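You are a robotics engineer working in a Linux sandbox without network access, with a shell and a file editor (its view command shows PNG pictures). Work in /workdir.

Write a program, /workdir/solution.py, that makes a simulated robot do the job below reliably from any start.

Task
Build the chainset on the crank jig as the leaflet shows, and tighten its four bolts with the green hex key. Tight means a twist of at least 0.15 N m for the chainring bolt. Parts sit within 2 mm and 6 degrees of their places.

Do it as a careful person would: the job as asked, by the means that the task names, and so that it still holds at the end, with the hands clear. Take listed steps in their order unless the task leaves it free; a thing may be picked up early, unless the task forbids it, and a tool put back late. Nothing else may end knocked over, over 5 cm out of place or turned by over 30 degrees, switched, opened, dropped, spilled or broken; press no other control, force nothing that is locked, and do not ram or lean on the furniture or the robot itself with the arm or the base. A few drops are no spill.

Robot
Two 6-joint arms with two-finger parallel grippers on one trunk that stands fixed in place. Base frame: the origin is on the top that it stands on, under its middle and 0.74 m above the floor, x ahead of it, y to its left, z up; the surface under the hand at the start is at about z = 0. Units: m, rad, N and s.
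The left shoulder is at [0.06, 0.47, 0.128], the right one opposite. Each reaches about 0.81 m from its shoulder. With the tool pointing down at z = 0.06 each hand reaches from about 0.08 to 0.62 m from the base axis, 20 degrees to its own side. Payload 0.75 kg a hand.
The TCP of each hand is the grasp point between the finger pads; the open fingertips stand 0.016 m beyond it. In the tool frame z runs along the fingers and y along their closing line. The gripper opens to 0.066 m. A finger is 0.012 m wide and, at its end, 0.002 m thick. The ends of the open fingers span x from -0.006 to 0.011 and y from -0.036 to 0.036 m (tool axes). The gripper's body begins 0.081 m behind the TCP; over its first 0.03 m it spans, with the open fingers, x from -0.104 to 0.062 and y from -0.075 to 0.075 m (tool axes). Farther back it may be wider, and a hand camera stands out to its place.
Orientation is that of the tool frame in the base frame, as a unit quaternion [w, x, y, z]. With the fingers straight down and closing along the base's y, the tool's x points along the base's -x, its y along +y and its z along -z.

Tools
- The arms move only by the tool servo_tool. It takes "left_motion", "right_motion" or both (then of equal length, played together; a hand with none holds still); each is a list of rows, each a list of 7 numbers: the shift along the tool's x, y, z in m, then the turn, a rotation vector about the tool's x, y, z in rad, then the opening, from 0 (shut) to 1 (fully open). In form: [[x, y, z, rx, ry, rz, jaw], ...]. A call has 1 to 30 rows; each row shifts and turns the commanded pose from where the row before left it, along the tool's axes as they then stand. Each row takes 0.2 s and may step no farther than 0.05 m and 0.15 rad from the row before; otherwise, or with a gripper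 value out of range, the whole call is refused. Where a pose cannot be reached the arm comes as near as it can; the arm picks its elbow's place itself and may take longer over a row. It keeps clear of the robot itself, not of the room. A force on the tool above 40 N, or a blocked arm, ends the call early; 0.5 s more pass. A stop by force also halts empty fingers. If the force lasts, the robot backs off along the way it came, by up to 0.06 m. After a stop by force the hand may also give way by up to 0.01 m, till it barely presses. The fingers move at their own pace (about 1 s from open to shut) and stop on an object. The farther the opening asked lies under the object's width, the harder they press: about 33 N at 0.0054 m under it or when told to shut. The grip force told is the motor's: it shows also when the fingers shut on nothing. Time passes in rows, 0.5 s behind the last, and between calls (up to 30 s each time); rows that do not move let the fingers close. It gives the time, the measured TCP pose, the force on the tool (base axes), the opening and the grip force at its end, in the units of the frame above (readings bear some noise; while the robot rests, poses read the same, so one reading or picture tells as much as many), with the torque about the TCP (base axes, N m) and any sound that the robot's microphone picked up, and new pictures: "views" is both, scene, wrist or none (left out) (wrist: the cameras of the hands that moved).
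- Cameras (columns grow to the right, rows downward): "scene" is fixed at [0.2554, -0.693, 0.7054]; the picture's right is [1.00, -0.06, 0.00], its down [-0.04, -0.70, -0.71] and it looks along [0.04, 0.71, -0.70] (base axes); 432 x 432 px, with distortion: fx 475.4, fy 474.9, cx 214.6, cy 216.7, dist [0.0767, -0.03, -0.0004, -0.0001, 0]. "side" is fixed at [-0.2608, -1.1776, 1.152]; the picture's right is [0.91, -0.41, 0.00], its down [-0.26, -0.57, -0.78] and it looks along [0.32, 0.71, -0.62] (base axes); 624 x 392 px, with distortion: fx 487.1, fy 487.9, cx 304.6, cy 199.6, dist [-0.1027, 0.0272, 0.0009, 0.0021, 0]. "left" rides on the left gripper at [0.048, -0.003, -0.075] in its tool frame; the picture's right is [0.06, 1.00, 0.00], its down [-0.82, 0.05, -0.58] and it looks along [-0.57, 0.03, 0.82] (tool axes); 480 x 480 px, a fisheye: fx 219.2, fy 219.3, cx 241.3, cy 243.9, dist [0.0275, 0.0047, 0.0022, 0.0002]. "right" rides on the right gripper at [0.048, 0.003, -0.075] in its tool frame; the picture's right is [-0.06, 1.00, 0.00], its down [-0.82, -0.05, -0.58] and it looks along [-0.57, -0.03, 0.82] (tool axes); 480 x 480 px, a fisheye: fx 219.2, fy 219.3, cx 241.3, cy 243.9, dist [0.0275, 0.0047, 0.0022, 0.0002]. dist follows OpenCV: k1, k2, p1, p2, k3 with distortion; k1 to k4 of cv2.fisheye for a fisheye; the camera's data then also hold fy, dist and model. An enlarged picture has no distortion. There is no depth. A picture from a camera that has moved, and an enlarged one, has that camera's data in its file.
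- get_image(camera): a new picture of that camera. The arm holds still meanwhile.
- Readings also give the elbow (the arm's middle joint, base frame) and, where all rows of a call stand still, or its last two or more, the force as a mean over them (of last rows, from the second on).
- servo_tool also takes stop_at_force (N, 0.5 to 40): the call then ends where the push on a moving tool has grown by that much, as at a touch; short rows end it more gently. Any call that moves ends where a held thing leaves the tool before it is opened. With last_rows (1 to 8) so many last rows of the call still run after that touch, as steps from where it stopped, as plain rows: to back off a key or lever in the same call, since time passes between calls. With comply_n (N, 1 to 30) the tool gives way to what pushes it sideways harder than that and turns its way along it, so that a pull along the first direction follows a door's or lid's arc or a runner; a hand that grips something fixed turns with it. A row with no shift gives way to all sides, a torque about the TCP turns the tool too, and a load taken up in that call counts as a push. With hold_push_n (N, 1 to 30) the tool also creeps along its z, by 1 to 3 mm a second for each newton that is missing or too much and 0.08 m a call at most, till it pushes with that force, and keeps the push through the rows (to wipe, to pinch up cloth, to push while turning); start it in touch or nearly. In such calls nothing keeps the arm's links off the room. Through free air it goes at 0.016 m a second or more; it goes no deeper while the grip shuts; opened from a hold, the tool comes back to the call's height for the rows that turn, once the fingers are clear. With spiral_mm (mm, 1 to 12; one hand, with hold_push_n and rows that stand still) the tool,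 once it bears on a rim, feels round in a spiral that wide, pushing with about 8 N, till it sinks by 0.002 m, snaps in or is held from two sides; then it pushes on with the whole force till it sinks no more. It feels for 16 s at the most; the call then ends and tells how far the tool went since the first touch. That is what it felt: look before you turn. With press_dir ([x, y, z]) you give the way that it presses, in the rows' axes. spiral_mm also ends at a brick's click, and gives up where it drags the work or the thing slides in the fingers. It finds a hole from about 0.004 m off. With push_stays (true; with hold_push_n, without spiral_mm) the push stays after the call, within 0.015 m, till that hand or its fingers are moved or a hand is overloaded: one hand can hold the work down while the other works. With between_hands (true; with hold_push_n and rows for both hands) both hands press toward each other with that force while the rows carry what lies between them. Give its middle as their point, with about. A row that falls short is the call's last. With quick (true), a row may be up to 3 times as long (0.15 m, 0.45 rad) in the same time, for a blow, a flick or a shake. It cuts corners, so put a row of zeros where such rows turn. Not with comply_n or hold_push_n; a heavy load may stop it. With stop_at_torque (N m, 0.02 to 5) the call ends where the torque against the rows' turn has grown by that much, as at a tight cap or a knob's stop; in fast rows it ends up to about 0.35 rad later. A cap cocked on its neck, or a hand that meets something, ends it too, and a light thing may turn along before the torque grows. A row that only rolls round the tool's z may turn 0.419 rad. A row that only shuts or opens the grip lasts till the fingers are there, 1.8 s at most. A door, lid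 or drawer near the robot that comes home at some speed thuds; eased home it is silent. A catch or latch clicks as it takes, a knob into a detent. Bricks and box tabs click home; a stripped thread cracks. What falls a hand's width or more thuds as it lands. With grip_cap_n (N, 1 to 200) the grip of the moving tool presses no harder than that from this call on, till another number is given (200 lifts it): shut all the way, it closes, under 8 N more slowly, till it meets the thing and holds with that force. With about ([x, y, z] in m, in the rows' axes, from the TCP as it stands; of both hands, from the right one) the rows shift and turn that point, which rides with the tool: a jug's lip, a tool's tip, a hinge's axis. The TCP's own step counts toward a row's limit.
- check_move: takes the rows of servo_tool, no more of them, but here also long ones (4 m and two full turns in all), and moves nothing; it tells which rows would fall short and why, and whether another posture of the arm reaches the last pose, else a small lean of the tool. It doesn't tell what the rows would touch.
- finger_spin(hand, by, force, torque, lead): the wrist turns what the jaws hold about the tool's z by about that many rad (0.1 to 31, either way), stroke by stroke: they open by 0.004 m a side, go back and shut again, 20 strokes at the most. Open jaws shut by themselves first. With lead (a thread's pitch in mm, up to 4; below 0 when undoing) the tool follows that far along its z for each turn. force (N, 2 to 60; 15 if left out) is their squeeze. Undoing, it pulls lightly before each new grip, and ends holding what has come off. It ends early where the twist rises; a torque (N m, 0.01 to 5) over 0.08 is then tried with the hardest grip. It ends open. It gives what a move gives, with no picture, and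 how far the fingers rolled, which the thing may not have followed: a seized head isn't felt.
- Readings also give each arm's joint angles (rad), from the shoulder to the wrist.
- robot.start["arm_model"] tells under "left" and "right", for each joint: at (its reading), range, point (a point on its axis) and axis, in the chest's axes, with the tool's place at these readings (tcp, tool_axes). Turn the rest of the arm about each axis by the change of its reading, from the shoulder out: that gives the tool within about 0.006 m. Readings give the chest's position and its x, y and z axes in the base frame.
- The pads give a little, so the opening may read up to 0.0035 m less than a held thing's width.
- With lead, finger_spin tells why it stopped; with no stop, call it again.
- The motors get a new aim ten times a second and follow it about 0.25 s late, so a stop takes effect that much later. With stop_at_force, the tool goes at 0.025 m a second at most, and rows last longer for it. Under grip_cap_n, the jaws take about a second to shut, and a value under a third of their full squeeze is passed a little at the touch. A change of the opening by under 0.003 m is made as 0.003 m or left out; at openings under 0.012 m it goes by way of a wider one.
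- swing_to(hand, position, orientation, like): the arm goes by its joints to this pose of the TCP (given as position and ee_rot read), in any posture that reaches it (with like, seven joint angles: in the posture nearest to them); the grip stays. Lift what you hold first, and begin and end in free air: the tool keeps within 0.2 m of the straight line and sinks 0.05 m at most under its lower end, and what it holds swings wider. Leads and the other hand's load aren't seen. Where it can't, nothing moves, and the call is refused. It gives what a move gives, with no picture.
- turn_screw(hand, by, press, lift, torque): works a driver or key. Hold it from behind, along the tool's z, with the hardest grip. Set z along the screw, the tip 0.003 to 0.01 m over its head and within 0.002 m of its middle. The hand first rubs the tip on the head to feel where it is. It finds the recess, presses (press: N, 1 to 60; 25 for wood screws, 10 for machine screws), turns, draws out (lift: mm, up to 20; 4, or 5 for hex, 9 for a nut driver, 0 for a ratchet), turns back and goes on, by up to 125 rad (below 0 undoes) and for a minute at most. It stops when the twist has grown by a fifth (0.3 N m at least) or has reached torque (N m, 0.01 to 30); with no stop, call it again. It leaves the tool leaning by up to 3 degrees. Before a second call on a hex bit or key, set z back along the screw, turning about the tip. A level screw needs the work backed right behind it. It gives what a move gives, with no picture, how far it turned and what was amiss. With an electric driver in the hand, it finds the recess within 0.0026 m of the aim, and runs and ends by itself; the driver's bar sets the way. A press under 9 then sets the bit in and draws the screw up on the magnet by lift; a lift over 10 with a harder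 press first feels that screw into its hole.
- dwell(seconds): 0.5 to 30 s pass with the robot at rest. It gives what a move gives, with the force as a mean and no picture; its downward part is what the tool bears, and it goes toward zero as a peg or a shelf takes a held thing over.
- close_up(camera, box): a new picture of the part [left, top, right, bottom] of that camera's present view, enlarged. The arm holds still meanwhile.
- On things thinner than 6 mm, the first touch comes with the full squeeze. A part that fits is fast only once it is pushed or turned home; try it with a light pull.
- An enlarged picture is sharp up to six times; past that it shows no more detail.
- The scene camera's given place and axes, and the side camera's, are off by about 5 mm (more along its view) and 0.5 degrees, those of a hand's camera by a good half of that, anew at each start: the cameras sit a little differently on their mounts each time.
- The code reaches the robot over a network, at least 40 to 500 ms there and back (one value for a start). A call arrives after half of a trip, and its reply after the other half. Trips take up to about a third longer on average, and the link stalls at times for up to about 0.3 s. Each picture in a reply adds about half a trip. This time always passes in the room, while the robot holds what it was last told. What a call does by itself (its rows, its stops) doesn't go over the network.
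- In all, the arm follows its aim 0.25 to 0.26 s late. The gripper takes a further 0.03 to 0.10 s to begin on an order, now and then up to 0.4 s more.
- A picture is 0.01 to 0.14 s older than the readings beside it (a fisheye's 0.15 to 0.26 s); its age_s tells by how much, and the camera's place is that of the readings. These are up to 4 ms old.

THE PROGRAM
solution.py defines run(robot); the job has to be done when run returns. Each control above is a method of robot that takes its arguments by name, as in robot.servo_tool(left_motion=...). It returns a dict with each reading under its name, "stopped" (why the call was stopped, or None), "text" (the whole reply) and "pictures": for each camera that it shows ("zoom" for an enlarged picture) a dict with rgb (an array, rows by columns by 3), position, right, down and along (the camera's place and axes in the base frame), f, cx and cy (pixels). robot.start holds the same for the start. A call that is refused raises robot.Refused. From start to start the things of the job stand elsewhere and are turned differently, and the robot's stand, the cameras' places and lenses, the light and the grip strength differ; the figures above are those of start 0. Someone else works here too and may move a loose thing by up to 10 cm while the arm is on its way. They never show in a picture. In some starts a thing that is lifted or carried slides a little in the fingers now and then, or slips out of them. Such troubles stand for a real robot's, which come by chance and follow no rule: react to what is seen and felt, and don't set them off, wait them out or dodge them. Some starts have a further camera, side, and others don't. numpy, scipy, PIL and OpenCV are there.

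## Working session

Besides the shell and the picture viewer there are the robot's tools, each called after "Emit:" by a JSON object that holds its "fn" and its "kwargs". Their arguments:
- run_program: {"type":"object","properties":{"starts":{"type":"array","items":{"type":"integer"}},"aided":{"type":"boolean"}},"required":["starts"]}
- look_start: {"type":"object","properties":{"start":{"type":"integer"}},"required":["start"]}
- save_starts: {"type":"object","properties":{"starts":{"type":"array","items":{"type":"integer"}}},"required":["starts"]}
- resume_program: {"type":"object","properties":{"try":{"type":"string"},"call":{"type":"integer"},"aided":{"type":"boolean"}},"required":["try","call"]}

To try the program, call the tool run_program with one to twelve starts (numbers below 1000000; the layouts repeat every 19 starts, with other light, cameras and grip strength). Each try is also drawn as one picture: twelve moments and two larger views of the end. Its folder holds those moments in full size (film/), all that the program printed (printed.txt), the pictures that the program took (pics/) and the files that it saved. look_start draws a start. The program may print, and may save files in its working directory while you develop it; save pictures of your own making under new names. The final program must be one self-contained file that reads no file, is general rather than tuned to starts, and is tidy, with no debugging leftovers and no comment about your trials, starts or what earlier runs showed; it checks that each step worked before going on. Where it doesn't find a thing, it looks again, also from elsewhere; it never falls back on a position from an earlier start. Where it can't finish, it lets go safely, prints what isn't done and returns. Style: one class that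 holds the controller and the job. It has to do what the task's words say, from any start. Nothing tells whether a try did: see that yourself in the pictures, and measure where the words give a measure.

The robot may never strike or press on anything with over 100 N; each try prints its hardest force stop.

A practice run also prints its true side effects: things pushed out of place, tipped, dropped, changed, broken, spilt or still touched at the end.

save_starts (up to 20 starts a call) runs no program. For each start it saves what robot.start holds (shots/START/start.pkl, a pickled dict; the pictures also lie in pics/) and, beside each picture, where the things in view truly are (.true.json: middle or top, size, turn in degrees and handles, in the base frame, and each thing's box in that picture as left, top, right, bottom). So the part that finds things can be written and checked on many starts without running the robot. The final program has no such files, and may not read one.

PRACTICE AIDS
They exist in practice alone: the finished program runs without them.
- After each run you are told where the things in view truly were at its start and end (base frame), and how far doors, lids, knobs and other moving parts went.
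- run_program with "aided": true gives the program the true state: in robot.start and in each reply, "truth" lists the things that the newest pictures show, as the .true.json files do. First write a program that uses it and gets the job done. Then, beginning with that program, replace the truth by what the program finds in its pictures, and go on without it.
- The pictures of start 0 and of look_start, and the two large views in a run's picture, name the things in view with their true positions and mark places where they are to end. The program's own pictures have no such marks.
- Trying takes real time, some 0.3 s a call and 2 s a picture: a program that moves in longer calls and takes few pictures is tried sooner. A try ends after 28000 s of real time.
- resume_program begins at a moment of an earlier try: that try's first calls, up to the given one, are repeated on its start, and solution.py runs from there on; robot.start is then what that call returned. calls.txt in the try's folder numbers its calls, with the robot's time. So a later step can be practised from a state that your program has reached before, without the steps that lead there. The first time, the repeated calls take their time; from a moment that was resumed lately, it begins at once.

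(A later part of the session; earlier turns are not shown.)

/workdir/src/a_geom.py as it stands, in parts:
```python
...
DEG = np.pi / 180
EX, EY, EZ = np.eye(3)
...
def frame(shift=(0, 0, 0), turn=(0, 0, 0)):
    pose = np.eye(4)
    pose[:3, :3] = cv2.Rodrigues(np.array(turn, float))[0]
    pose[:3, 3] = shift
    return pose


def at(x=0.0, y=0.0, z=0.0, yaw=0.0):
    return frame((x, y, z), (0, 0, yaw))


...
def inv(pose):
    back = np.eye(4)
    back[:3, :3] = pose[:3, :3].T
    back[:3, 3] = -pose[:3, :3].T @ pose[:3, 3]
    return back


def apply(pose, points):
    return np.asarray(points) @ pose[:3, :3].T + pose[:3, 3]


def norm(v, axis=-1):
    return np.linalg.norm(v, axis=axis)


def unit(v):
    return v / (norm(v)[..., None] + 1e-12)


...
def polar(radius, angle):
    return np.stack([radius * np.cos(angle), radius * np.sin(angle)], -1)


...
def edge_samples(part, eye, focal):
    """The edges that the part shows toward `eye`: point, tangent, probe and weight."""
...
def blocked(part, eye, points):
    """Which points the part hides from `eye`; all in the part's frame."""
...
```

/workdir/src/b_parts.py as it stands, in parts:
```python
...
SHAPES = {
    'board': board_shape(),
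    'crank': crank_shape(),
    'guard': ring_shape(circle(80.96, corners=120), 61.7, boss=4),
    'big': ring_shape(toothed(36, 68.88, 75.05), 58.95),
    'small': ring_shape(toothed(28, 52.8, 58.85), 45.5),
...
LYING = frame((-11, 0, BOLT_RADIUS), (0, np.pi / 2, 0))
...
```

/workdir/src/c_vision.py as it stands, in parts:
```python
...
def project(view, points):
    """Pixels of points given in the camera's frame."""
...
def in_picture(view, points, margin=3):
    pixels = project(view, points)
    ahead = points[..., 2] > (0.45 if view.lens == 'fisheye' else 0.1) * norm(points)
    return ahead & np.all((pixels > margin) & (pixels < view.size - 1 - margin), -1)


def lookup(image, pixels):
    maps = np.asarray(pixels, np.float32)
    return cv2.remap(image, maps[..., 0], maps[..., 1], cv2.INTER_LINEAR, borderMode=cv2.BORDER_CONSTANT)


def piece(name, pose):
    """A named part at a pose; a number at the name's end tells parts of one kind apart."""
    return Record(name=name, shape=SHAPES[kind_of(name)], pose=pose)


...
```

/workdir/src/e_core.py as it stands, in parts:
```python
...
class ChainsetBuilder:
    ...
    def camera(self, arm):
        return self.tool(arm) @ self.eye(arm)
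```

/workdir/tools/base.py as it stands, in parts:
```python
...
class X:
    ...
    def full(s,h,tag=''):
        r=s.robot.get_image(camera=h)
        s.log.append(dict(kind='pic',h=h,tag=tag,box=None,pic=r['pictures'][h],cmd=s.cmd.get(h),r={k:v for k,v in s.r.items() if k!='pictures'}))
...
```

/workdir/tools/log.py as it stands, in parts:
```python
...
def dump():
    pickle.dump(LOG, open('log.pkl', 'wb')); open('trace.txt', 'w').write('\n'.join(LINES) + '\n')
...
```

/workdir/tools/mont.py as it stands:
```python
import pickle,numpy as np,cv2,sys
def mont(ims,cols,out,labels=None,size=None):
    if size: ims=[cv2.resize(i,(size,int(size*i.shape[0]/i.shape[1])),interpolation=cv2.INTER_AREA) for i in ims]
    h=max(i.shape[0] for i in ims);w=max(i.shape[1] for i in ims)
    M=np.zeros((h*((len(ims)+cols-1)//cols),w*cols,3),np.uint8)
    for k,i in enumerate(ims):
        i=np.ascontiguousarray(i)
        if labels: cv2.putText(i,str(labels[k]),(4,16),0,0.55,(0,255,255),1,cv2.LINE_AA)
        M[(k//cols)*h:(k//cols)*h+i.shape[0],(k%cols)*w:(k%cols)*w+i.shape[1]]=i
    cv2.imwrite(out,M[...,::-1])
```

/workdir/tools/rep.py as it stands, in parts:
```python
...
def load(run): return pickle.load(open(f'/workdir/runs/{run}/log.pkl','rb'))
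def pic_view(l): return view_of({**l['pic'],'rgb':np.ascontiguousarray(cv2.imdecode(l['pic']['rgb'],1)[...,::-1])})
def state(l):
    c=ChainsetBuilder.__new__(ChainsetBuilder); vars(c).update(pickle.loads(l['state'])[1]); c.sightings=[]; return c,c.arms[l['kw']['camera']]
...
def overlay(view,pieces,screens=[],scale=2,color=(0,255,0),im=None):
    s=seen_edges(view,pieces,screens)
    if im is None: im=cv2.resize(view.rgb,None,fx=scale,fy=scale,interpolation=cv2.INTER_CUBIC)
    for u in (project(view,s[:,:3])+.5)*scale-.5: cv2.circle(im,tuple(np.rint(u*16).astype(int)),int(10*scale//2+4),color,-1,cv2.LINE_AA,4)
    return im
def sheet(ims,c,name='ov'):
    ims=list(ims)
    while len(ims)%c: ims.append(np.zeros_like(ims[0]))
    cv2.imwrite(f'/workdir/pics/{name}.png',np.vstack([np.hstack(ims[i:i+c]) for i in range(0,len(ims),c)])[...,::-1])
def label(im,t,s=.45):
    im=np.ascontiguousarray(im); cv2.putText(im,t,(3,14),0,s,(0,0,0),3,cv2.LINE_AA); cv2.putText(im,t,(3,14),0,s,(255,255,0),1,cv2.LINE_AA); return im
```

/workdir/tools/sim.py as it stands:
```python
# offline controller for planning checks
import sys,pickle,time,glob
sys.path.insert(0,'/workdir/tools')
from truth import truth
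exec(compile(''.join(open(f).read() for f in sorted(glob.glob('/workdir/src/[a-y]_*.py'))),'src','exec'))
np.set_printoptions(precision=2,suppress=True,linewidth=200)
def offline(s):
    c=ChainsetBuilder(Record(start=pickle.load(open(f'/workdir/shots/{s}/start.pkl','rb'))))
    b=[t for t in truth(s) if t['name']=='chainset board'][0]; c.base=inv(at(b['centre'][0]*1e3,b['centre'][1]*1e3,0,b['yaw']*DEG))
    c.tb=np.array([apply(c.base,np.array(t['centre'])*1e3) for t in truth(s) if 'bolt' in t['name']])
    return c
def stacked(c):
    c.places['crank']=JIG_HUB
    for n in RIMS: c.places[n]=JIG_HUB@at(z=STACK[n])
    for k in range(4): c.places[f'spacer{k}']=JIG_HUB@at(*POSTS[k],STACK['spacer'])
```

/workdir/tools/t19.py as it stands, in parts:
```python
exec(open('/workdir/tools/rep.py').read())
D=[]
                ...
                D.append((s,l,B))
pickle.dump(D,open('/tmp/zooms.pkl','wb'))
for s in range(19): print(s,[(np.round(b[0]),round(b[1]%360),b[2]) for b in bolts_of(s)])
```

View /workdir/pics/ov.png

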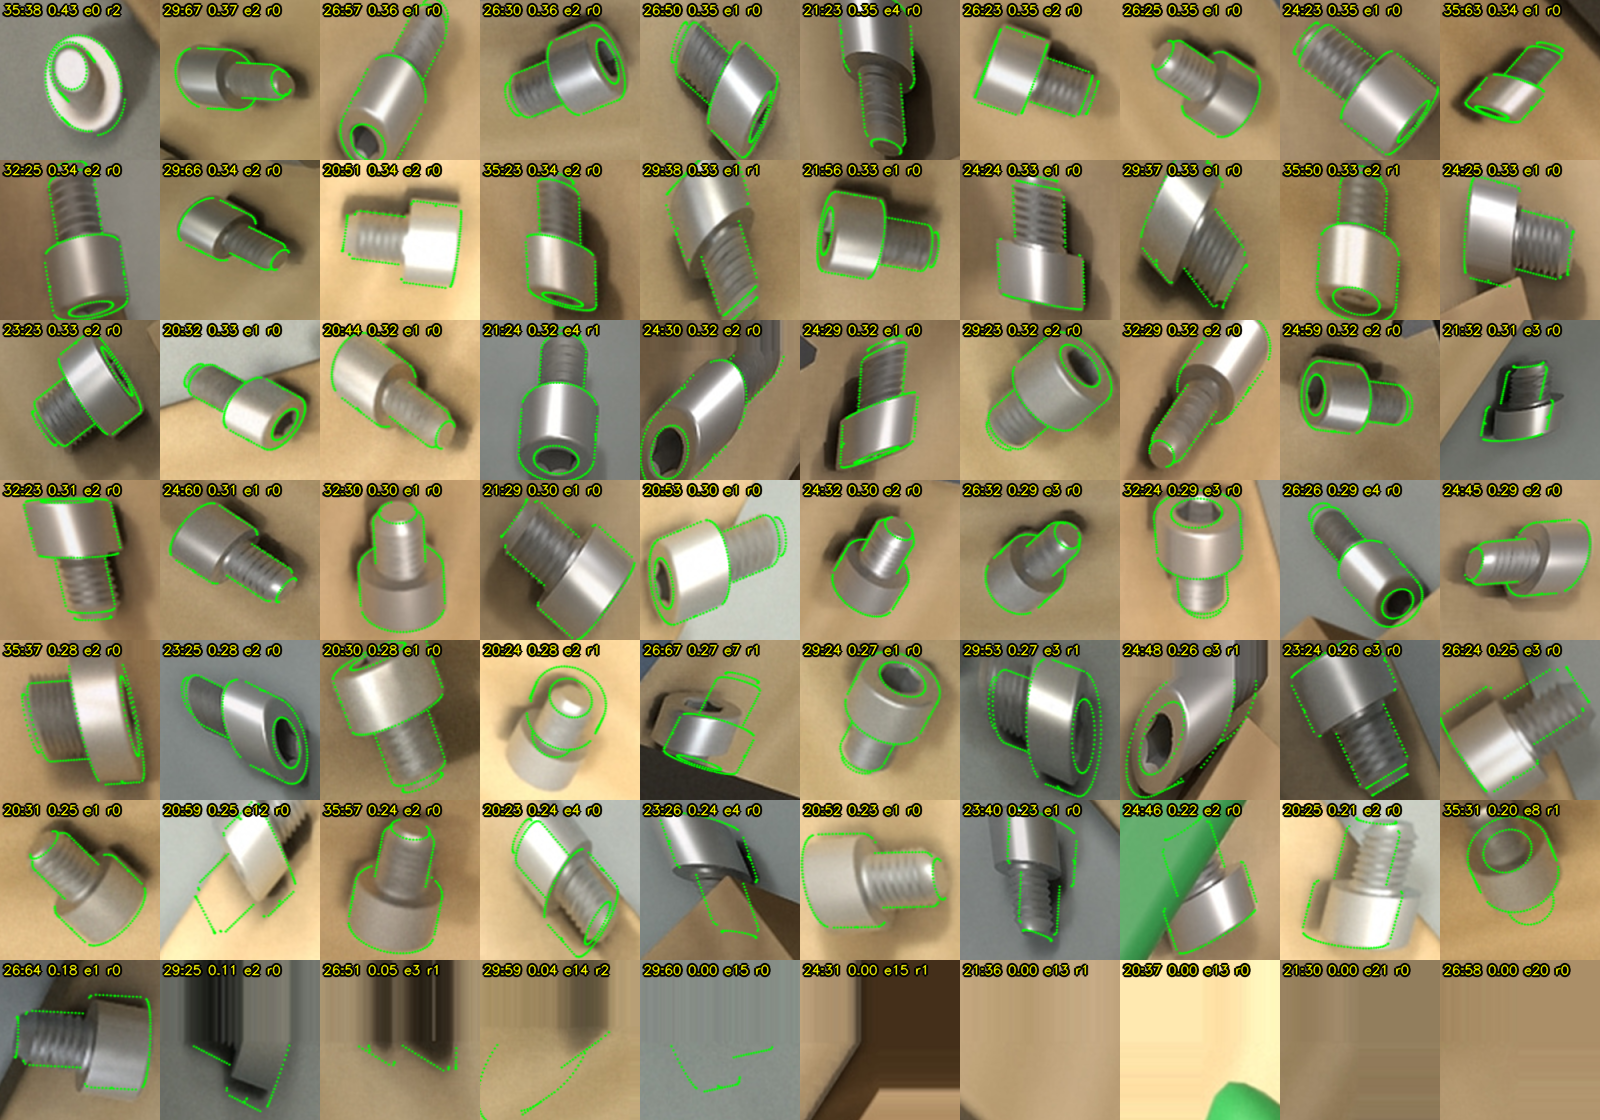

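```bash
cd /workdir && cat > tools/t20.py <<'EOF'
exec(open('/workdir/tools/rep.py').read())
from scipy import fft
import multiprocessing as mp
cv2.setNumThreads(1)
D=pickle.load(open('/tmp/zooms.pkl','rb'))
cell=.4; span=25.4; CH=float(sys.argv[1]); FAINT=float(sys.argv[2]); BL=float(sys.argv[3])
def grain():
    rows=[]
    for a in np.arange(0,360,3)*DEG:
        n=np.r_[polar(1,a),0]
        rows+=[np.r_[n*6.5+z*EZ,EZ,n,1] for z in np.arange(11,17.5,.8)]
        rows+=[np.r_[n*3.9+z*EZ,np.cross(EZ,n),n,2] for z in np.arange(1.5,9.5,.8)]
    return np.array(rows)
G=grain()
def fields(view,camera,screens,middle,span,cell):
    ticks = np.arange(-span, span + cell/2, cell)
    grid = apply(inv(camera), np.dstack([*np.meshgrid(ticks, ticks), np.zeros((len(ticks),) * 2)]) + middle)
    pixels = project(view, grid)
    zoom=np.median(np.minimum(*norm(np.array(np.gradient(pixels,axis=(0,1))))))
    flat=lookup(cv2.GaussianBlur(view.rgb.astype(np.float32),(0,0),max(.8,.45*zoom)),np.clip(pixels,0,479))
    def tones(a):
        a=np.log(a+np.float32(12)); return a+(CH-1)*(a-a.mean(2,keepdims=True))
    east,north=(cv2.Scharr(tones(flat),cv2.CV_32F,*o,scale=1/32) for o in ((1,0),(0,1)))
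    energy=(east**2+north**2).mean(2); shown=in_picture(view, grid)
    field = np.dstack([(east ** 2 - north ** 2).mean(2), 2 * (east * north).mean(2)])*(shown/(energy+FAINT**2))[...,None]
    field = cv2.GaussianBlur(field.astype(np.float32), (0, 0), BL)
    change=np.log((flat+12.)/(cv2.medianBlur(flat.astype(np.uint8),int(15/cell)*2+1)+12.5)); light=change.mean(2)
    odd = (norm(change - light[..., None]) / 0.07) ** 2 + np.where(light > 0, light / 0.15, light / 0.8) ** 2
    return ticks,field,(shown*odd/(1+odd)).astype(np.float32),flat
def kernels(pose,sight,mz,focal,cell):
    sh=SHAPES['bolt']; eye=apply(inv(pose),sight+mz*EZ); half=int(16/cell); out=[]
    s=edge_samples(sh,eye,focal); s=s[~blocked(sh,eye,s[:,6:9])]
    g=G[np.sum(G[:,6:9]*unit(eye-G[:,:3]),1)>.4]; g=g[~blocked(sh,eye,g[:,:3]+.3*g[:,6:9])]
    for r in (s,g[g[:,9]==1],g[g[:,9]==2]):
        spots,tang=((v - v[:, 2:] * sight / sight[2])[:, :2] for v in (apply(pose,r[:,:3])-mz*EZ,r[:,3:6]@pose[:3,:3].T))
        spots=np.clip(np.rint(spots/cell).astype(int),-half,half); k=np.zeros((2*half+1,2*half+1,2),np.float32)
        k[spots[:,1]+half,spots[:,0]+half]=-polar(1.,2*np.arctan2(tang[:,1],tang[:,0])); out.append(k)
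    m=np.zeros((2*half+1,)*2,np.float32)
    for so in sh.solids:
        v=apply(pose,np.vstack([np.c_[so.outlines[0],np.full(48,z)] for z in (so.low[2],so.high[2])]))-mz*EZ
        cv2.fillConvexPoly(m,cv2.convexHull(np.rint(((v-v[:,2:]*sight/sight[2])[:,:2]/cell+half)*16).astype(np.int32)),1,shift=4)
    ring=cv2.dilate(m,np.ones((9,9)))-m
    return out+[m/m.sum(),ring/ring.sum()]
RESTS=[LYING,frame((0,0,18),(np.pi,0,0))]
def one(item):
    s,l,B=item
    c,arm=state(l); v=pic_view(l); cam=c.camera(arm); p=c.what[1].copy(); tb=np.array([b[0] for b in B]); d=norm(tb-p)
    if d.min()<13: p[2]=18.5 if tb[d.argmin()][2]>12 else 6.5
    if not in_picture(v,apply(inv(cam),p),45): return None
    ticks,field,odd,flat=fields(v,cam,[],p,span,cell); sight=cam[:3,3]-p; S=[];W=[];poses=[]
    for r,rest in enumerate(RESTS):
        for yaw in np.arange(0,360,10 if r<1 else 360)*DEG:
            pose=at(0,0,p[2]-6.5,yaw)@rest; K=kernels(pose,sight,p[2],v.f[0],cell); poses.append(pose)
            f=lambda a,k:cv2.matchTemplate(a,k,cv2.TM_CCORR)
            S.append([f(field,k) for k in K[:3]]+[f(odd,k) for k in K[3:]]); W.append([norm(k).sum() for k in K[:3]]+[1,1])
    return dict(s=s,n=l['n'],S=np.array(S,np.float16),W=np.array(W),poses=poses,p=p,ticks=ticks[40:-40],tb=tb,B=B,odd=odd,flat=flat,slant=np.arccos(unit(sight)[2])/DEG)
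with mp.Pool(2) as P: R=P.map(one,D)
pickle.dump(R,open('/tmp/scores.pkl','wb'))
EOF
cat > tools/t21.py <<'EOF'
exec(open('/workdir/tools/rep.py').read())
D=pickle.load(open('/tmp/zooms.pkl','rb')); R=pickle.load(open('/tmp/scores.pkl','rb'))
D=[d for d,r in zip(D,R) if r]; R=[r for r in R if r]
def best(r,w):
    W=r['W']+[0,30,30,0,0]; S=np.einsum('pkij,pk->pij',r['S'].astype(np.float32),np.array(w)/W/sum(w[:4])); k,i,j=np.unravel_index(S.argmax(),S.shape)
    pose=at(r['p'][0]+r['ticks'][j],r['p'][1]+r['ticks'][i])@r['poses'][k]; d=norm(r['tb']-apply(pose,(0,0,9)))
    return S.max(),pose,d.min(),r['S'][k,:,i,j]/W[k],k
for w in ((1,0,0,0,0),(1,0,0,.5,-.5),(1,.3,.3,0,0),(1,.5,.3,.7,-.7),(1,.3,.2,.4,-.4),(1,.3,.5,.4,-.4),(1,.1,.4,.4,-.4)):
    o=[(best(r,w),norm(r['tb']-r['p']).min()<13) for r in R]
    neg=np.sort([b[0] for b,t in o if not t]); pos=np.array([(b[0],b[2]) for b,t in o if t])
    print(w,'neg top',neg[-4:],'pos pct',np.percentile(pos[:,0],[5,15,50,75]),'above',(pos[:,0]>neg[-1]).sum(),'of',len(pos),'err<4.5',(pos[:,1]<4.5).sum())
w=(1,.3,.5,.4,-.4); ims=[]
for r,(s,l,B) in zip(R,D):
    sc,pose,d,parts,k=best(r,w)
    if norm(r['tb']-r['p']).min()<13 or sc>neg[-12]:
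        c,arm=state(l); v=pic_view(l); cam=c.camera(arm); im=overlay(v,[piece('bolt',inv(cam)@pose)],scale=2)
        u=project(v,apply(inv(cam)@pose,(0,0,9)))*2; im=cv2.getRectSubPix(im,(300,300),tuple(map(float,np.clip(u,0,959))))
        im=label(cv2.resize(im,(160,160),interpolation=cv2.INTER_AREA),f"{s}:{l['n']} {sc:.2f} e{d:.0f} r{k//36}",.42); im[140:]=label(im[140:],' '.join('%d'%(100*x) for x in parts))
        ims.append((sc,im))
sheet([i for _,i in sorted(ims,key=lambda t:-t[0])][-40:],10)
EOF
for a in "1 .03 .8" "3 .08 .8" "3 .04 .8"; do echo == $a; python3 tools/t20.py $a; python3 tools/t21.py; done
```

```text
== 1 .03 .8
(1, 0, 0, 0, 0) neg top [0.38 0.39 0.4  0.58] pos pct [0.36 0.41 0.46 0.51] above 2 of 58 err<4.5 50
(1, 0, 0, 0.5, -0.5) neg top [0.38 0.39 0.4  0.41] pos pct [0.3  0.34 0.45 0.48] above 37 of 58 err<4.5 54
(1, 0.3, 0.3, 0, 0) neg top [0.25 0.26 0.27 0.36] pos pct [0.27 0.28 0.34 0.37] above 16 of 58 err<4.5 50
(1, 0.5, 0.3, 0.7, -0.7) neg top [0.26 0.27 0.28 0.28] pos pct [0.25 0.28 0.36 0.38] above 47 of 58 err<4.5 56
(1, 0.3, 0.2, 0.4, -0.4) neg top [0.28 0.28 0.3  0.32] pos pct [0.27 0.29 0.37 0.4 ] above 45 of 58 err<4.5 56
(1, 0.3, 0.5, 0.4, -0.4) neg top [0.24 0.25 0.27 0.27] pos pct [0.23 0.25 0.31 0.34] above 43 of 58 err<4.5 50
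(1, 0.1, 0.4, 0.4, -0.4) neg top [0.27 0.29 0.29 0.32] pos pct [0.24 0.26 0.33 0.35] above 32 of 58 err<4.5 50
== 3 .08 .8
(1, 0, 0, 0, 0) neg top [0.34 0.34 0.37 0.52] pos pct [0.25 0.31 0.38 0.42] above 1 of 58 err<4.5 55
(1, 0, 0, 0.5, -0.5) neg top [0.36 0.36 0.36 0.37] pos pct [0.25 0.28 0.4  0.42] above 36 of 58 err<4.5 52
(1, 0.3, 0.3, 0, 0) neg top [0.21 0.22 0.22 0.32] pos pct [0.18 0.21 0.26 0.28] above 2 of 58 err<4.5 54
(1, 0.5, 0.3, 0.7, -0.7) neg top [0.25 0.25 0.26 0.26] pos pct [0.19 0.22 0.29 0.32] above 40 of 58 err<4.5 56
(1, 0.3, 0.2, 0.4, -0.4) neg top [0.26 0.26 0.26 0.28] pos pct [0.21 0.24 0.31 0.33] above 37 of 58 err<4.5 56
(1, 0.3, 0.5, 0.4, -0.4) neg top [0.22 0.23 0.24 0.25] pos pct [0.18 0.2  0.26 0.27] above 34 of 58 err<4.5 52
(1, 0.1, 0.4, 0.4, -0.4) neg top [0.26 0.26 0.26 0.28] pos pct [0.19 0.22 0.28 0.3 ] above 25 of 58 err<4.5 53
== 3 .04 .8
(1, 0, 0, 0, 0) neg top [0.39 0.4  0.41 0.59] pos pct [0.34 0.43 0.53 0.56] above 7 of 58 err<4.5 56
(1, 0, 0, 0.5, -0.5) neg top [0.4  0.4  0.4  0.41] pos pct [0.3  0.35 0.48 0.52] above 46 of 58 err<4.5 54
(1, 0.3, 0.3, 0, 0) neg top [0.24 0.26 0.28 0.37] pos pct [0.27 0.3  0.36 0.39] above 24 of 58 err<4.5 55
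(1, 0.5, 0.3, 0.7, -0.7) neg top [0.28 0.28 0.28 0.29] pos pct [0.26 0.3  0.38 0.4 ] above 51 of 58 err<4.5 56
(1, 0.3, 0.2, 0.4, -0.4) neg top [0.29 0.29 0.29 0.32] pos pct [0.27 0.32 0.4  0.42] above 49 of 58 err<4.5 56
(1, 0.3, 0.5, 0.4, -0.4) neg top [0.25 0.25 0.28 0.29] pos pct [0.25 0.26 0.32 0.34] above 43 of 58 err<4.5 50
(1, 0.1, 0.4, 0.4, -0.4) neg top [0.29 0.29 0.3  0.32] pos pct [0.25 0.29 0.34 0.37] above 40 of 58 err<4.5 53
```

```bash
cd /workdir && sed -i 's/^w=(1,.3,.5,.4,-.4); ims/w=(1,.4,.15,.4,-.2); ims/; s/^for w in .*/for w in ((1,0,0,0,0),(1,0,0,.3,-.1),(1,.4,0,0,0),(1,.4,0,.4,0),(1,.4,0,.4,-.2),(1,.4,.15,.4,0),(1,.4,.15,.4,-.2)):/' tools/t21.py; for a in "3 .015 .5" "2 .015 .8"; do echo == $a; python3 tools/t20.py $a; python3 tools/t21.py; done
```

```text
== 3 .015 .5
(1, 0, 0, 0, 0) neg top [0.45 0.45 0.46 0.65] pos pct [0.48 0.56 0.66 0.7 ] above 29 of 58 err<4.5 54
(1, 0, 0, 0.3, -0.1) neg top [0.48 0.49 0.52 0.64] pos pct [0.43 0.56 0.64 0.68] above 27 of 58 err<4.5 56
(1, 0.4, 0, 0, 0) neg top [0.39 0.4  0.41 0.47] pos pct [0.46 0.56 0.62 0.65] above 54 of 58 err<4.5 57
(1, 0.4, 0, 0.4, 0) neg top [0.47 0.48 0.49 0.56] pos pct [0.47 0.56 0.63 0.66] above 49 of 58 err<4.5 57
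(1, 0.4, 0, 0.4, -0.2) neg top [0.41 0.42 0.42 0.47] pos pct [0.43 0.52 0.6  0.63] above 54 of 58 err<4.5 57
(1, 0.4, 0.15, 0.4, 0) neg top [0.43 0.43 0.44 0.52] pos pct [0.45 0.51 0.57 0.59] above 45 of 58 err<4.5 57
(1, 0.4, 0.15, 0.4, -0.2) neg top [0.37 0.38 0.38 0.43] pos pct [0.4  0.47 0.54 0.56] above 52 of 58 err<4.5 57
== 2 .015 .8
(1, 0, 0, 0, 0) neg top [0.43 0.43 0.44 0.64] pos pct [0.45 0.51 0.59 0.64] above 15 of 58 err<4.5 54
(1, 0, 0, 0.3, -0.1) neg top [0.46 0.48 0.5  0.63] pos pct [0.41 0.51 0.59 0.62] above 12 of 58 err<4.5 54
(1, 0.4, 0, 0, 0) neg top [0.37 0.39 0.39 0.46] pos pct [0.44 0.5  0.56 0.59] above 54 of 58 err<4.5 57
(1, 0.4, 0, 0.4, 0) neg top [0.46 0.48 0.48 0.55] pos pct [0.45 0.53 0.59 0.62] above 43 of 58 err<4.5 56
(1, 0.4, 0, 0.4, -0.2) neg top [0.4  0.41 0.41 0.46] pos pct [0.41 0.48 0.56 0.59] above 52 of 58 err<4.5 56
(1, 0.4, 0.15, 0.4, 0) neg top [0.41 0.43 0.43 0.51] pos pct [0.41 0.47 0.53 0.55] above 37 of 58 err<4.5 56
(1, 0.4, 0.15, 0.4, -0.2) neg top [0.36 0.37 0.37 0.43] pos pct [0.38 0.44 0.51 0.52] above 51 of 58 err<4.5 56
```

View /workdir/pics/ov.png

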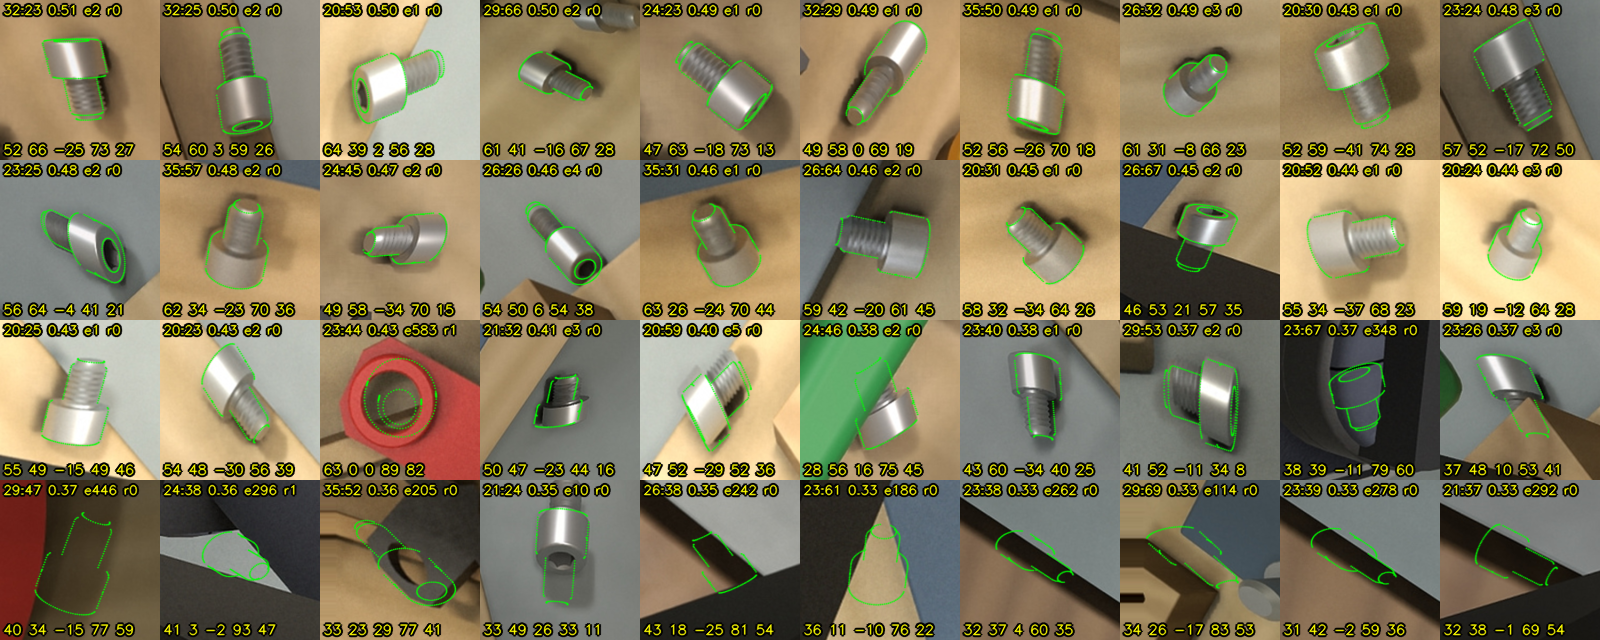

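```bash
cd /workdir
sed -n 1,140p runs/010_start3/trace.txt | cut -c1-170
```

```text
[0] [[ 337.46   73.42   18.  ]
 [  60.6  -146.48   18.  ]
 [ 215.16  -93.92   18.  ]
 [ 343.58 -114.73   18.  ]]
[0]   match 0 find_board<get_ready 10 score 0.39 n 7028 strain 0.88 [-4.01  1.59 -0.4  -0.05  0.03 -0.98]
[0]   match 0 find_board<get_ready 10 score 0.39 n 7377 strain 1.94 [ 1.93  3.67 -8.82 -0.45 -0.28 -0.99]
[0]   match 0 take_bearings<get_ready 10 score 0.48 n 4708 strain 2.05 [ 4.61  6.2   4.75  3.81 -3.21 -1.93]
[0]   match 0 take_bearings<get_ready 10 score 0.39 n 6344 strain 1.29 [-8.02 -7.52 -6.44 -1.63  0.27 -1.28]
[4]   match 4 take_bearings<get_ready 10 score 0.46 n 2399 strain 0.94 [-1.85  1.3   0.95 -0.1   0.3  -0.03]
[5]   match 5 study_fingers<get_ready fingers score 0.72 n 234 strain 1.21 [ 1.36  0.19 -1.72 -0.19  0.45 -0.21]
[7]   match 7 take_bearings<get_ready 10 score 0.64 n 2246 strain 1.21 [ 2.07 -1.35  1.7  -0.28 -0.21 -0.23]
[8]   match 8 study_fingers<get_ready fingers score 0.82 n 234 strain 0.64 [-0.35  0.   -0.08  0.01  0.21  0.  ]
[10]   match 10 take_bearings<get_ready 10 score 0.56 n 2307 strain 1.18 [-0.48  1.29  0.3   0.24 -0.05 -0.06]
[13]   match 13 take_bearings<get_ready 10 score 0.51 n 3438 strain 0.94 [-4.59 -0.18  1.36 -0.59 -0.21 -0.15]
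[14]   match 14 study_fingers<get_ready fingers score 0.84 n 234 strain 1.42 [-0.37 -2.73  4.38 -0.06 -0.2   0.16]
[16]   match 16 take_bearings<get_ready 10 score 0.59 n 1621 strain 0.46 [ 0.72  0.15  0.44 -0.04 -0.13  0.02]
[17]   match 17 study_fingers<get_ready fingers score 0.89 n 234 strain 0.65 [ 0.28 -0.13  0.14 -0.07 -0.17  0.01]
[19]   match 19 take_bearings<get_ready 10 score 0.76 n 962 strain 0.85 [-0.24  0.5  -0.54  0.08  0.19  0.03]
[20] CHECKPOINT crank 20 clock 60.40
[20] PLAN crank ('left', 'cost 0.03', 'w', 21.5, 'gap', 5, 'drop', 0, 'lean -0', 'origin', array([59.2 ,  0.  , 13.55]), 'seat yaw 0')
[22]   match 22 take_bearings<check_place 9 score 0.64 n 129 strain 2.77 [-1.59 -0.14  1.85  0.07  0.34  0.3 ]
[22]   match 22 measure<check_place crank score 0.58 n 1457 strain 1.96 [-0.58  0.21  1.15 -0.13  0.12 -0.  ]
[24]   match 24 take_bearings<check_place 9 score 0.62 n 91 strain 1.18 [ 0.26 -0.19 -1.   -0.05 -0.08  0.02]
[24]   match 24 measure<check_place crank score 0.57 n 1241 strain 1.10 [ 0.36  0.03 -0.52 -0.19  0.04  0.04]
[26]   settle left True 1 [1.07 0.23 6.01]
[29]   sink left 3 [-1.55 -1.52 -3.59]
[30]   jaw left 0 -> 22.60 F 26.20
[33]   match 33 measure_grip<check_load crank score 0.58 n 1051 strain 1.86 [-0.02 -1.28 -0.22  0.1  -0.11  0.31]
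[33]   match 33 take_bearings<check_load 9 score 0.68 n 285 strain 1.91 [ 1.13  0.19 -0.31 -0.04 -0.5  -0.09]
[35]   match 35 measure_grip<check_load crank score 0.59 n 1046 strain 0.05 [ 0.01 -0.03  0.03  0.04  0.01 -0.  ]
[35]   match 35 take_bearings<check_load 9 score 0.69 n 243 strain 0.47 [ 0.05  0.22  0.14 -0.05 -0.08 -0.04]
[43]   settle left False 8 [-0.14 -0.03  0.41]
[45]   sink left 2 [-0.27 -0.33  2.48]
[46]   match 46 measure_grip<check_load crank score 0.59 n 1027 strain 0.18 [-0.06 -0.06 -0.05  0.11 -0.27 -0.04]
[46]   match 46 take_bearings<check_load 9 score 0.61 n 258 strain 0.75 [-0.33 -0.13  0.14  0.04  0.09  0.15]
[46]   sunk 2.48 [-0.12 -0.3  -2.71 -0.24 -0.47  0.06]
[48]   match 48 measure_grip<check_load crank score 0.59 n 1044 strain 0.11 [ 0.03  0.05  0.04 -0.09  0.01 -0.02]
[48]   match 48 take_bearings<check_load 9 score 0.62 n 281 strain 0.90 [ 0.47  0.04 -0.29 -0.01  0.05 -0.16]
[50]   match 50 measure_grip<check_load crank score 0.58 n 1042 strain 0.02 [-0.   -0.01 -0.02 -0.   -0.03 -0.  ]
[50]   match 50 take_bearings<check_load 9 score 0.68 n 278 strain 0.93 [-0.05 -0.13  0.06  0.12 -0.16  0.13]
[53]   settle left True 3 [0.63 0.38 4.62]
[54]   sink left 1 [-0.05  0.3  -0.67]
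[55]   match 55 measure_grip<check_load crank score 0.62 n 1037 strain 0.46 [-0.09  0.05 -0.08 -0.08 -0.97 -0.2 ]
[55]   match 55 take_bearings<check_load 9 score 0.68 n 217 strain 0.82 [-0.   -0.08  0.2  -0.15  0.07 -0.13]
[55]   sunk -0.67 [-0.3  -0.01 -6.11 -0.05 -0.65  0.22]
[57]   jaw left 26.50 -> 26.60 F 0.00
[60]   match 60 take_bearings<check_place 9 score 0.61 n 656 strain 1.25 [-0.25  0.01 -0.31  0.06  0.27 -0.14]
[60]   match 60 measure<check_place crank score 0.59 n 1352 strain 0.83 [ 0.49  0.25  0.48  0.1   0.14 -0.05]
[60] PLACED crank True [ 0.48  0.3   0.6   0.1   0.14 -0.05]
[61] CHECKPOINT guard 61 clock 113.10
[61] PLAN guard ('left', 'cost 0.61', 'w', 19.200000000000003, 'gap', 5, 'drop', 0, 'lean -0', 'origin', array([  3.2 , -71.4 ,  12.05]), 'seat yaw 0')
[63]   match 63 take_bearings<check_place 9 score 0.54 n 423 strain 0.82 [ 0.23  0.39  0.11  0.21 -0.15 -0.05]
[63]   match 63 measure<check_place guard score 0.66 n 1002 strain 0.45 [-0.19 -0.03  0.25  0.13  0.02  0.17]
[65]   match 65 take_bearings<check_place 9 score 0.68 n 167 strain 2.25 [-0.69 -1.37  0.53 -0.22  0.38  0.11]
[65]   match 65 measure<check_place guard score 0.72 n 733 strain 2.63 [ 0.26  0.26  1.   -0.56 -0.46  0.15]
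[68]   settle left True 2 [1.22 2.51 9.65]
[69]   sink left 1 [-1.12 -0.11 -0.53]
[70]   jaw left 0 -> 17.70 F 25.80
[73]   match 73 measure_grip<check_load guard score 0.72 n 659 strain 2.56 [-0.17  1.78 -0.33 -0.1  -0.06  0.12]
[73]   match 73 take_bearings<check_load 9 score 0.55 n 2048 strain 2.04 [ 0.02  1.29 -0.78  0.06 -0.23  0.01]
[75]   match 75 measure_grip<check_load guard score 0.72 n 659 strain 0.09 [ 0.08  0.01  0.07  0.04  0.03 -0.03]
[75]   match 75 take_bearings<check_load 9 score 0.55 n 1994 strain 0.43 [ 0.19  0.24 -0.15  0.02  0.    0.  ]
[78]   settle left True 3 [ 0.3  -0.26  3.22]
[79]   sink left 1 [-0.48 -0.5  -1.41]
[80]   match 80 measure_grip<check_load guard score 0.72 n 616 strain 0.27 [ 0.14  0.02  0.27  0.11 -0.02 -0.09]
[80]   match 80 take_bearings<check_load 9 score 0.59 n 1771 strain 0.63 [-0.15 -0.31 -0.09 -0.13  0.04 -0.02]
[80]   sunk -1.41 [-0.68 -0.02 -7.99 -0.35  1.29  0.47]
[82]   jaw left 24.20 -> 24.80 F 0.10
[85]   match 85 take_bearings<check_place 9 score 0.63 n 1168 strain 0.51 [-0.19 -0.25 -0.22 -0.03 -0.   -0.03]
[85]   match 85 measure<check_place guard score 0.69 n 651 strain 0.46 [-0.04 -0.09 -0.45 -0.33 -0.19 -0.11]
[85] PLACED guard True [-0.04 -0.1  -0.45 -0.33 -0.19 -0.11]
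[86] CHECKPOINT big 86 clock 150.10
[86] PLAN big ('right', 'cost 0.62', 'w', 15.700000000000003, 'gap', 5, 'drop', 0, 'lean -0', 'origin', array([ 3.2 , 66.85, 12.05]), 'seat yaw 0')
[89]   match 89 take_bearings<check_place 9 score 0.62 n 160 strain 1.12 [-0.33 -0.13 -0.05 -0.22 -0.06  0.26]
[89]   match 89 measure<check_place big score 0.56 n 668 strain 0.68 [-0.36 -0.06 -0.32 -0.21 -0.02  0.31]
[91]   match 91 take_bearings<check_place 9 score 0.66 n 95 strain 1.27 [-0.4  -0.52  0.56 -0.07  0.2  -0.2 ]
[91]   match 91 measure<check_place big score 0.57 n 595 strain 0.99 [-0.1  -0.06  0.43 -0.18 -0.08 -0.26]
[93]   settle right True 1 [-0.89  2.06  9.56]
[94]   sink right 1 [-0.48 -0.02  0.1 ]
[95]   jaw right 0 -> 14.10 F 26.20
[98]   match 98 measure_grip<check_load big score 0.54 n 547 strain 0.69 [-0.13  0.43 -0.17 -0.07 -0.35 -0.27]
[98]   match 98 take_bearings<check_load 9 score 0.48 n 1314 strain 1.38 [ 0.1  -0.06 -1.65  0.02  0.12  0.08]
[100]   match 100 measure_grip<check_load big score 0.53 n 547 strain 0.12 [ 0.02 -0.02  0.14 -0.02 -0.01  0.02]
[100]   match 100 take_bearings<check_load 9 score 0.51 n 1239 strain 0.62 [ 0.29 -0.38 -0.07 -0.07 -0.09 -0.04]
[103]   settle right True 3 [-0.35  0.04  3.64]
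[104]   sink right 1 [0.24 0.04 0.82]
[105]   match 105 measure_grip<check_load big score 0.51 n 510 strain 0.07 [ 0.01 -0.04 -0.03  0.02 -0.01  0.01]
[105]   match 105 take_bearings<check_load 9 score 0.56 n 1274 strain 0.88 [ 0.3   0.31 -0.48  0.03 -0.09 -0.08]
[105]   sunk 0.82 [ 0.6  -0.   -5.6  -0.29 -0.78  0.01]
[107]   jaw right 20.70 -> 21.10 F 0.00
[110]   match 110 take_bearings<check_place 9 score 0.55 n 1718 strain 1.28 [ 0.19 -0.01  0.77  0.14  0.1   0.17]
[110]   match 110 measure<check_place big score 0.50 n 618 strain 0.80 [-0.53  0.19  0.02 -0.18  0.    0.  ]
[110] PLACED big True [-0.53  0.18  0.02 -0.18  0.    0.  ]
[111] CHECKPOINT spacer0 111 clock 188.80
[111] PLAN spacer0 ('right', 'cost 0.00', 'w', 16.5, 'gap', 5, 'drop', 1, 'lean 30', 'origin', array([ 1.95, -0.  , 16.54]), 'seat yaw -70')
[113]   match 113 take_bearings<check_place 9 score 0.81 n 279 strain 1.04 [ 0.02  0.38  0.41 -0.12 -0.15 -0.11]
[113]   match 113 measure<check_place spacer0 score 0.87 n 212 strain 0.82 [-0.06 -0.05 -0.01 -0.4  -0.29 -0.05]
[115]   match 115 take_bearings<check_place 9 score 0.81 n 279 strain 0.31 [ 0.14  0.12 -0.12  0.04 -0.01  0.01]
[115]   match 115 measure<check_place spacer0 score 0.87 n 207 strain 0.67 [ 0.02  0.03 -0.   -0.22 -0.33 -0.12]
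[118]   settle right True 2 [-2.04  2.35  9.37]
[121]   sink right 3 [ 0.11 -0.08 -0.92]
[122]   jaw right 0 -> 15.90 F 26.30
[125]   match 125 measure_grip<check_load spacer0 score 0.86 n 184 strain 0.67 [ 0.11 -0.23 -0.42 -0.11  0.41  0.6 ]
[125]   match 125 take_bearings<check_load 9 score 0.52 n 345 strain 2.92 [ 0.85 -1.06  0.01 -0.57 -0.38  0.41]
[127]   match 127 measure_grip<check_load spacer0 score 0.86 n 181 strain 0.69 [-0.01 -0.02  0.06  0.13  0.12  0.98]
[127]   match 127 take_bearings<check_load 9 score 0.64 n 318 strain 0.49 [ 0.14  0.02 -0.1   0.07 -0.02 -0.1 ]
[130]   settle right True 3 [-0.06  0.14  4.81]
[131]   sink right 1 [ 0.59 -0.13  0.75]
[132]   match 132 measure_grip<check_load spacer0 score 0.87 n 156 strain 0.45 [ 0.    0.01 -0.02 -0.56 -0.13  0.3 ]
[132]   match 132 take_bearings<check_load 9 score 0.56 n 352 strain 1.03 [-0.46  0.43  0.11  0.18  0.07 -0.05]
[132]   sunk 0.75 [ 0.25  0.28 -4.18  0.39 -0.1  -0.32]
[134]   jaw right 21.50 -> 22.00 F 0.10
[137]   match 137 take_bearings<check_place 9 score 0.53 n 868 strain 0.72 [-0.18 -0.05 -0.25 -0.04  0.14 -0.11]
[137]   match 137 measure<check_place spacer0 score 0.86 n 186 strain 0.66 [ 0.31  0.17 -0.45 -0.11  0.41  0.04]
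[137] PLACED spacer0 True [-0.05  0.33 -0.45 -0.42  0.04  0.04]
[138] CHECKPOINT spacer1 138 clock 226.90
[138] PLAN spacer1 ('right', 'cost 0.00', 'w', 16.5, 'gap', 5, 'drop', 1, 'lean 30', 'origin', array([ 1.95, -0.  , 16.54]), 'seat yaw -60')
[140]   match 140 take_bearings<check_place 9 score 0.80 n 306 strain 1.03 [ 0.24  0.01  0.63  0.02  0.04 -0.15]
[140]   match 140 measure<check_place spacer1 score 0.87 n 208 strain 0.46 [-0.08  0.04  0.06 -0.17 -0.19 -0.37]
[142]   match 142 take_bearings<check_place 9 score 0.79 n 295 strain 0.86 [-0.03  0.34  0.01  0.15 -0.05 -0.14]
[142]   match 142 measure<check_place spacer1 score 0.85 n 209 strain 0.53 [-0.02  0.06  0.13 -0.18 -0.13 -0.11]
[146]   settle right True 3 [-1.8   2.17  9.13]
[149]   sink right 3 [ 2.19 -0.23 -0.52]
[150]   jaw right 0 -> 15.90 F 25.80
[153]   match 153 measure_grip<check_load spacer1 score 0.85 n 183 strain 1.71 [-0.02 -1.03 -0.22  0.5  -0.22  1.1 ]
[153]   match 153 take_bearings<check_load 9 score 0.55 n 274 strain 5.32 [-2.09  0.06 -0.35  0.13  0.99  0.71]
[155]   match 155 measure_grip<check_load spacer1 score 0.88 n 184 strain 0.72 [-0.   -0.02 -0.01  0.63 -0.04  0.81]
[155]   match 155 take_bearings<check_load 9 score 0.64 n 327 strain 1.75 [-0.51  0.38  0.09  0.18  0.34  0.17]
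[159]   settle right True 4 [-0.07  0.13  2.35]
[160]   sink right 1 [-0.75  0.47  1.  ]
[161]   match 161 measure_grip<check_load spacer1 score 0.91 n 160 strain 0.97 [ 0.01  0.08 -0.11 -1.26 -0.1  -0.55]
[161]   match 161 take_bearings<check_load 9 score 0.61 n 354 strain 0.82 [ 0.41 -0.13 -0.17 -0.1  -0.11  0.02]
[161]   sunk 1.00 [-0.45 -0.06 -4.05 -0.74  0.7   2.02]
[163]   jaw right 21.50 -> 21.90 F 0.00
[166]   match 166 take_bearings<check_place 9 score 0.61 n 814 strain 6.44 [ 1.86  0.02  0.05 -0.04 -1.2  -1.02]
[166]   match 166 measure<check_place spacer1 score 0.89 n 164 strain 0.98 [-0.5   0.4  -0.49 -0.28 -0.13 -0.02]
[166] PLACED spacer1 True [-0.58 -0.23 -0.49 -0.03 -0.31 -0.02]
[167] CHECKPOINT spacer2 167 clock 267.90
[167] PLAN spacer2 ('right', 'cost 0.00', 'w', 16.5, 'gap', 5, 'drop', 1, 'lean 30', 'origin', array([ 1.95,  0.  , 16.54]), 'seat yaw -50')
[169]   match 169 take_bearings<check_place 9 score 0.79 n 302 strain 1.35 [ 0.65 -0.3   0.44 -0.17 -0.09  0.14]
```

```bash
cd /workdir && cat runs/009_*/trace.txt runs/010_*/trace.txt runs/01[1-7]_*/trace.txt | python3 -c "
import sys,re,collections,numpy as np
d=collections.defaultdict(list)
for l in sys.stdin:
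    m=re.search(r'match \d+ (\S+) (\S+) score (\S+)',l)
    if m: d[(m[1],re.sub(r'\d','',m[2]))].append(float(m[3]))
for k,v in sorted(d.items()): print(k,len(v),np.percentile(v,[0,10,50,90]).round(2))
"; grep -h PLACED runs/009_*/trace.txt runs/010_*/trace.txt | cut -c1-100 | sort -k3,3 | awk 'NR%2==0'
```

```text
('find_board<get_ready', '') 16 [0.25 0.3  0.38 0.41]
('measure<body', 'bolt') 96 [0.04 0.09 0.19 0.32]
('measure<body', 'key') 4 [0.78 0.8  0.84 0.85]
('measure<check_place', 'big') 21 [0.41 0.43 0.55 0.61]
('measure<check_place', 'bolt') 2 [0.39 0.4  0.43 0.46]
('measure<check_place', 'crank') 23 [0.45 0.46 0.52 0.58]
('measure<check_place', 'guard') 21 [0.63 0.66 0.69 0.74]
('measure<check_place', 'key') 3 [0.71 0.72 0.75 0.76]
('measure<check_place', 'small') 14 [0.55 0.56 0.64 0.7 ]
('measure<check_place', 'spacer') 74 [0.3  0.63 0.76 0.86]
('measure<look', 'bolt') 11 [0.22 0.24 0.56 0.68]
('measure<look', 'key') 4 [0.42 0.42 0.56 0.74]
('measure<ray', 'key') 8 [0.65 0.68 0.8  0.84]
('measure_grip<body', 'key') 1 [0.69 0.69 0.69 0.69]
('measure_grip<check_load', 'big') 39 [0.43 0.5  0.53 0.6 ]
('measure_grip<check_load', 'bolt') 20 [0.37 0.43 0.47 0.57]
('measure_grip<check_load', 'crank') 45 [0.46 0.46 0.51 0.58]
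('measure_grip<check_load', 'guard') 21 [0.66 0.68 0.73 0.76]
('measure_grip<check_load', 'key') 2 [0.56 0.57 0.59 0.61]
('measure_grip<check_load', 'small') 66 [0.53 0.55 0.6  0.64]
('measure_grip<check_load', 'spacer') 96 [0.58 0.7  0.82 0.87]
('measure_grip<look', 'key') 4 [0.58 0.59 0.65 0.69]
('study_fingers<get_ready', 'fingers') 32 [0.7  0.74 0.86 0.91]
('take_bearings<bear', '') 11 [0.65 0.66 0.68 0.72]
('take_bearings<body', '') 13 [0.33 0.36 0.44 0.6 ]
('take_bearings<check_load', '') 289 [0.   0.45 0.54 0.62]
('take_bearings<check_place', '') 158 [0.35 0.45 0.59 0.76]
('take_bearings<get_ready', '') 64 [0.36 0.4  0.52 0.71]
('take_bearings<look', '') 15 [0.48 0.5  0.55 0.63]
('take_bearings<ray', '') 8 [0.47 0.48 0.54 0.55]
[120] PLACED big True [-0.24  0.01  0.65 -0.44 -0.57  0.01]
[176] PLACED big True [-0.6   0.45 -0.12  0.13  0.   -0.1 ]
[96] PLACED big True [ 0.11 -0.42  0.55 -0.73 -1.27  0.09]
[46] PLACED crank True [-0.11  0.34  1.04 -0.01  0.33 -0.18]
[50] PLACED crank True [0.12 0.37 1.12 0.27 0.38 0.15]
[60] PLACED crank True [ 0.48  0.3   0.6   0.1   0.14 -0.05]
[77] PLACED crank True [-0.25 -0.44  0.74 -0.12  0.22  0.16]
[68] PLACED guard True [ 0.46 -0.2  -0.04 -0.09  0.12  0.14]
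[72] PLACED guard True [ 0.6  -0.02  0.48 -0.63 -0.43  0.18]
[89] PLACED guard True [-0.02 -0.36  1.26 -0.56 -0.03  0.05]
[238] PLACED small True [-0.23 -0.5   0.42  0.02  0.01  0.04]
[121] PLACED spacer0 True [-0.24 -0.28 -0.62 -0.1  -0.44 -0.04]
[127] PLACED spacer0 False [0. 0. 0. 0. 0. 0.]
[146] PLACED spacer0 True [-0.   -0.62 -0.27 -0.51 -3.5  -0.02]
[146] PLACED spacer1 True [-0.14  0.15 -0.05  0.58 -1.05 -0.08]
[161] PLACED spacer1 True [-0.77  0.07 -2.01  2.24  4.49  0.04]
[176] PLACED spacer1 True [ 0.18  0.17 -0.14 -1.31 -3.95 -0.02]
[178] PLACED spacer2 True [ 0.16 -0.12 -0.8  -0.64  3.49  0.14]
[186] PLACED spacer2 True [-0.12 -0.13 -0.28  0.07 -0.89  0.13]
[203] PLACED spacer2 True [-0.23  0.53  1.65  1.62 -4.92  0.07]
[202] PLACED spacer3 True [ 0.18  0.25 -0.14 -0.15 -0.16  0.  ]
[216] PLACED spacer3 True [-0.75 -0.07  0.32  1.46  4.14  0.02]
[232] PLACED spacer3 True [-0.18 -0.28  3.52  0.67  1.68 -0.02]
```

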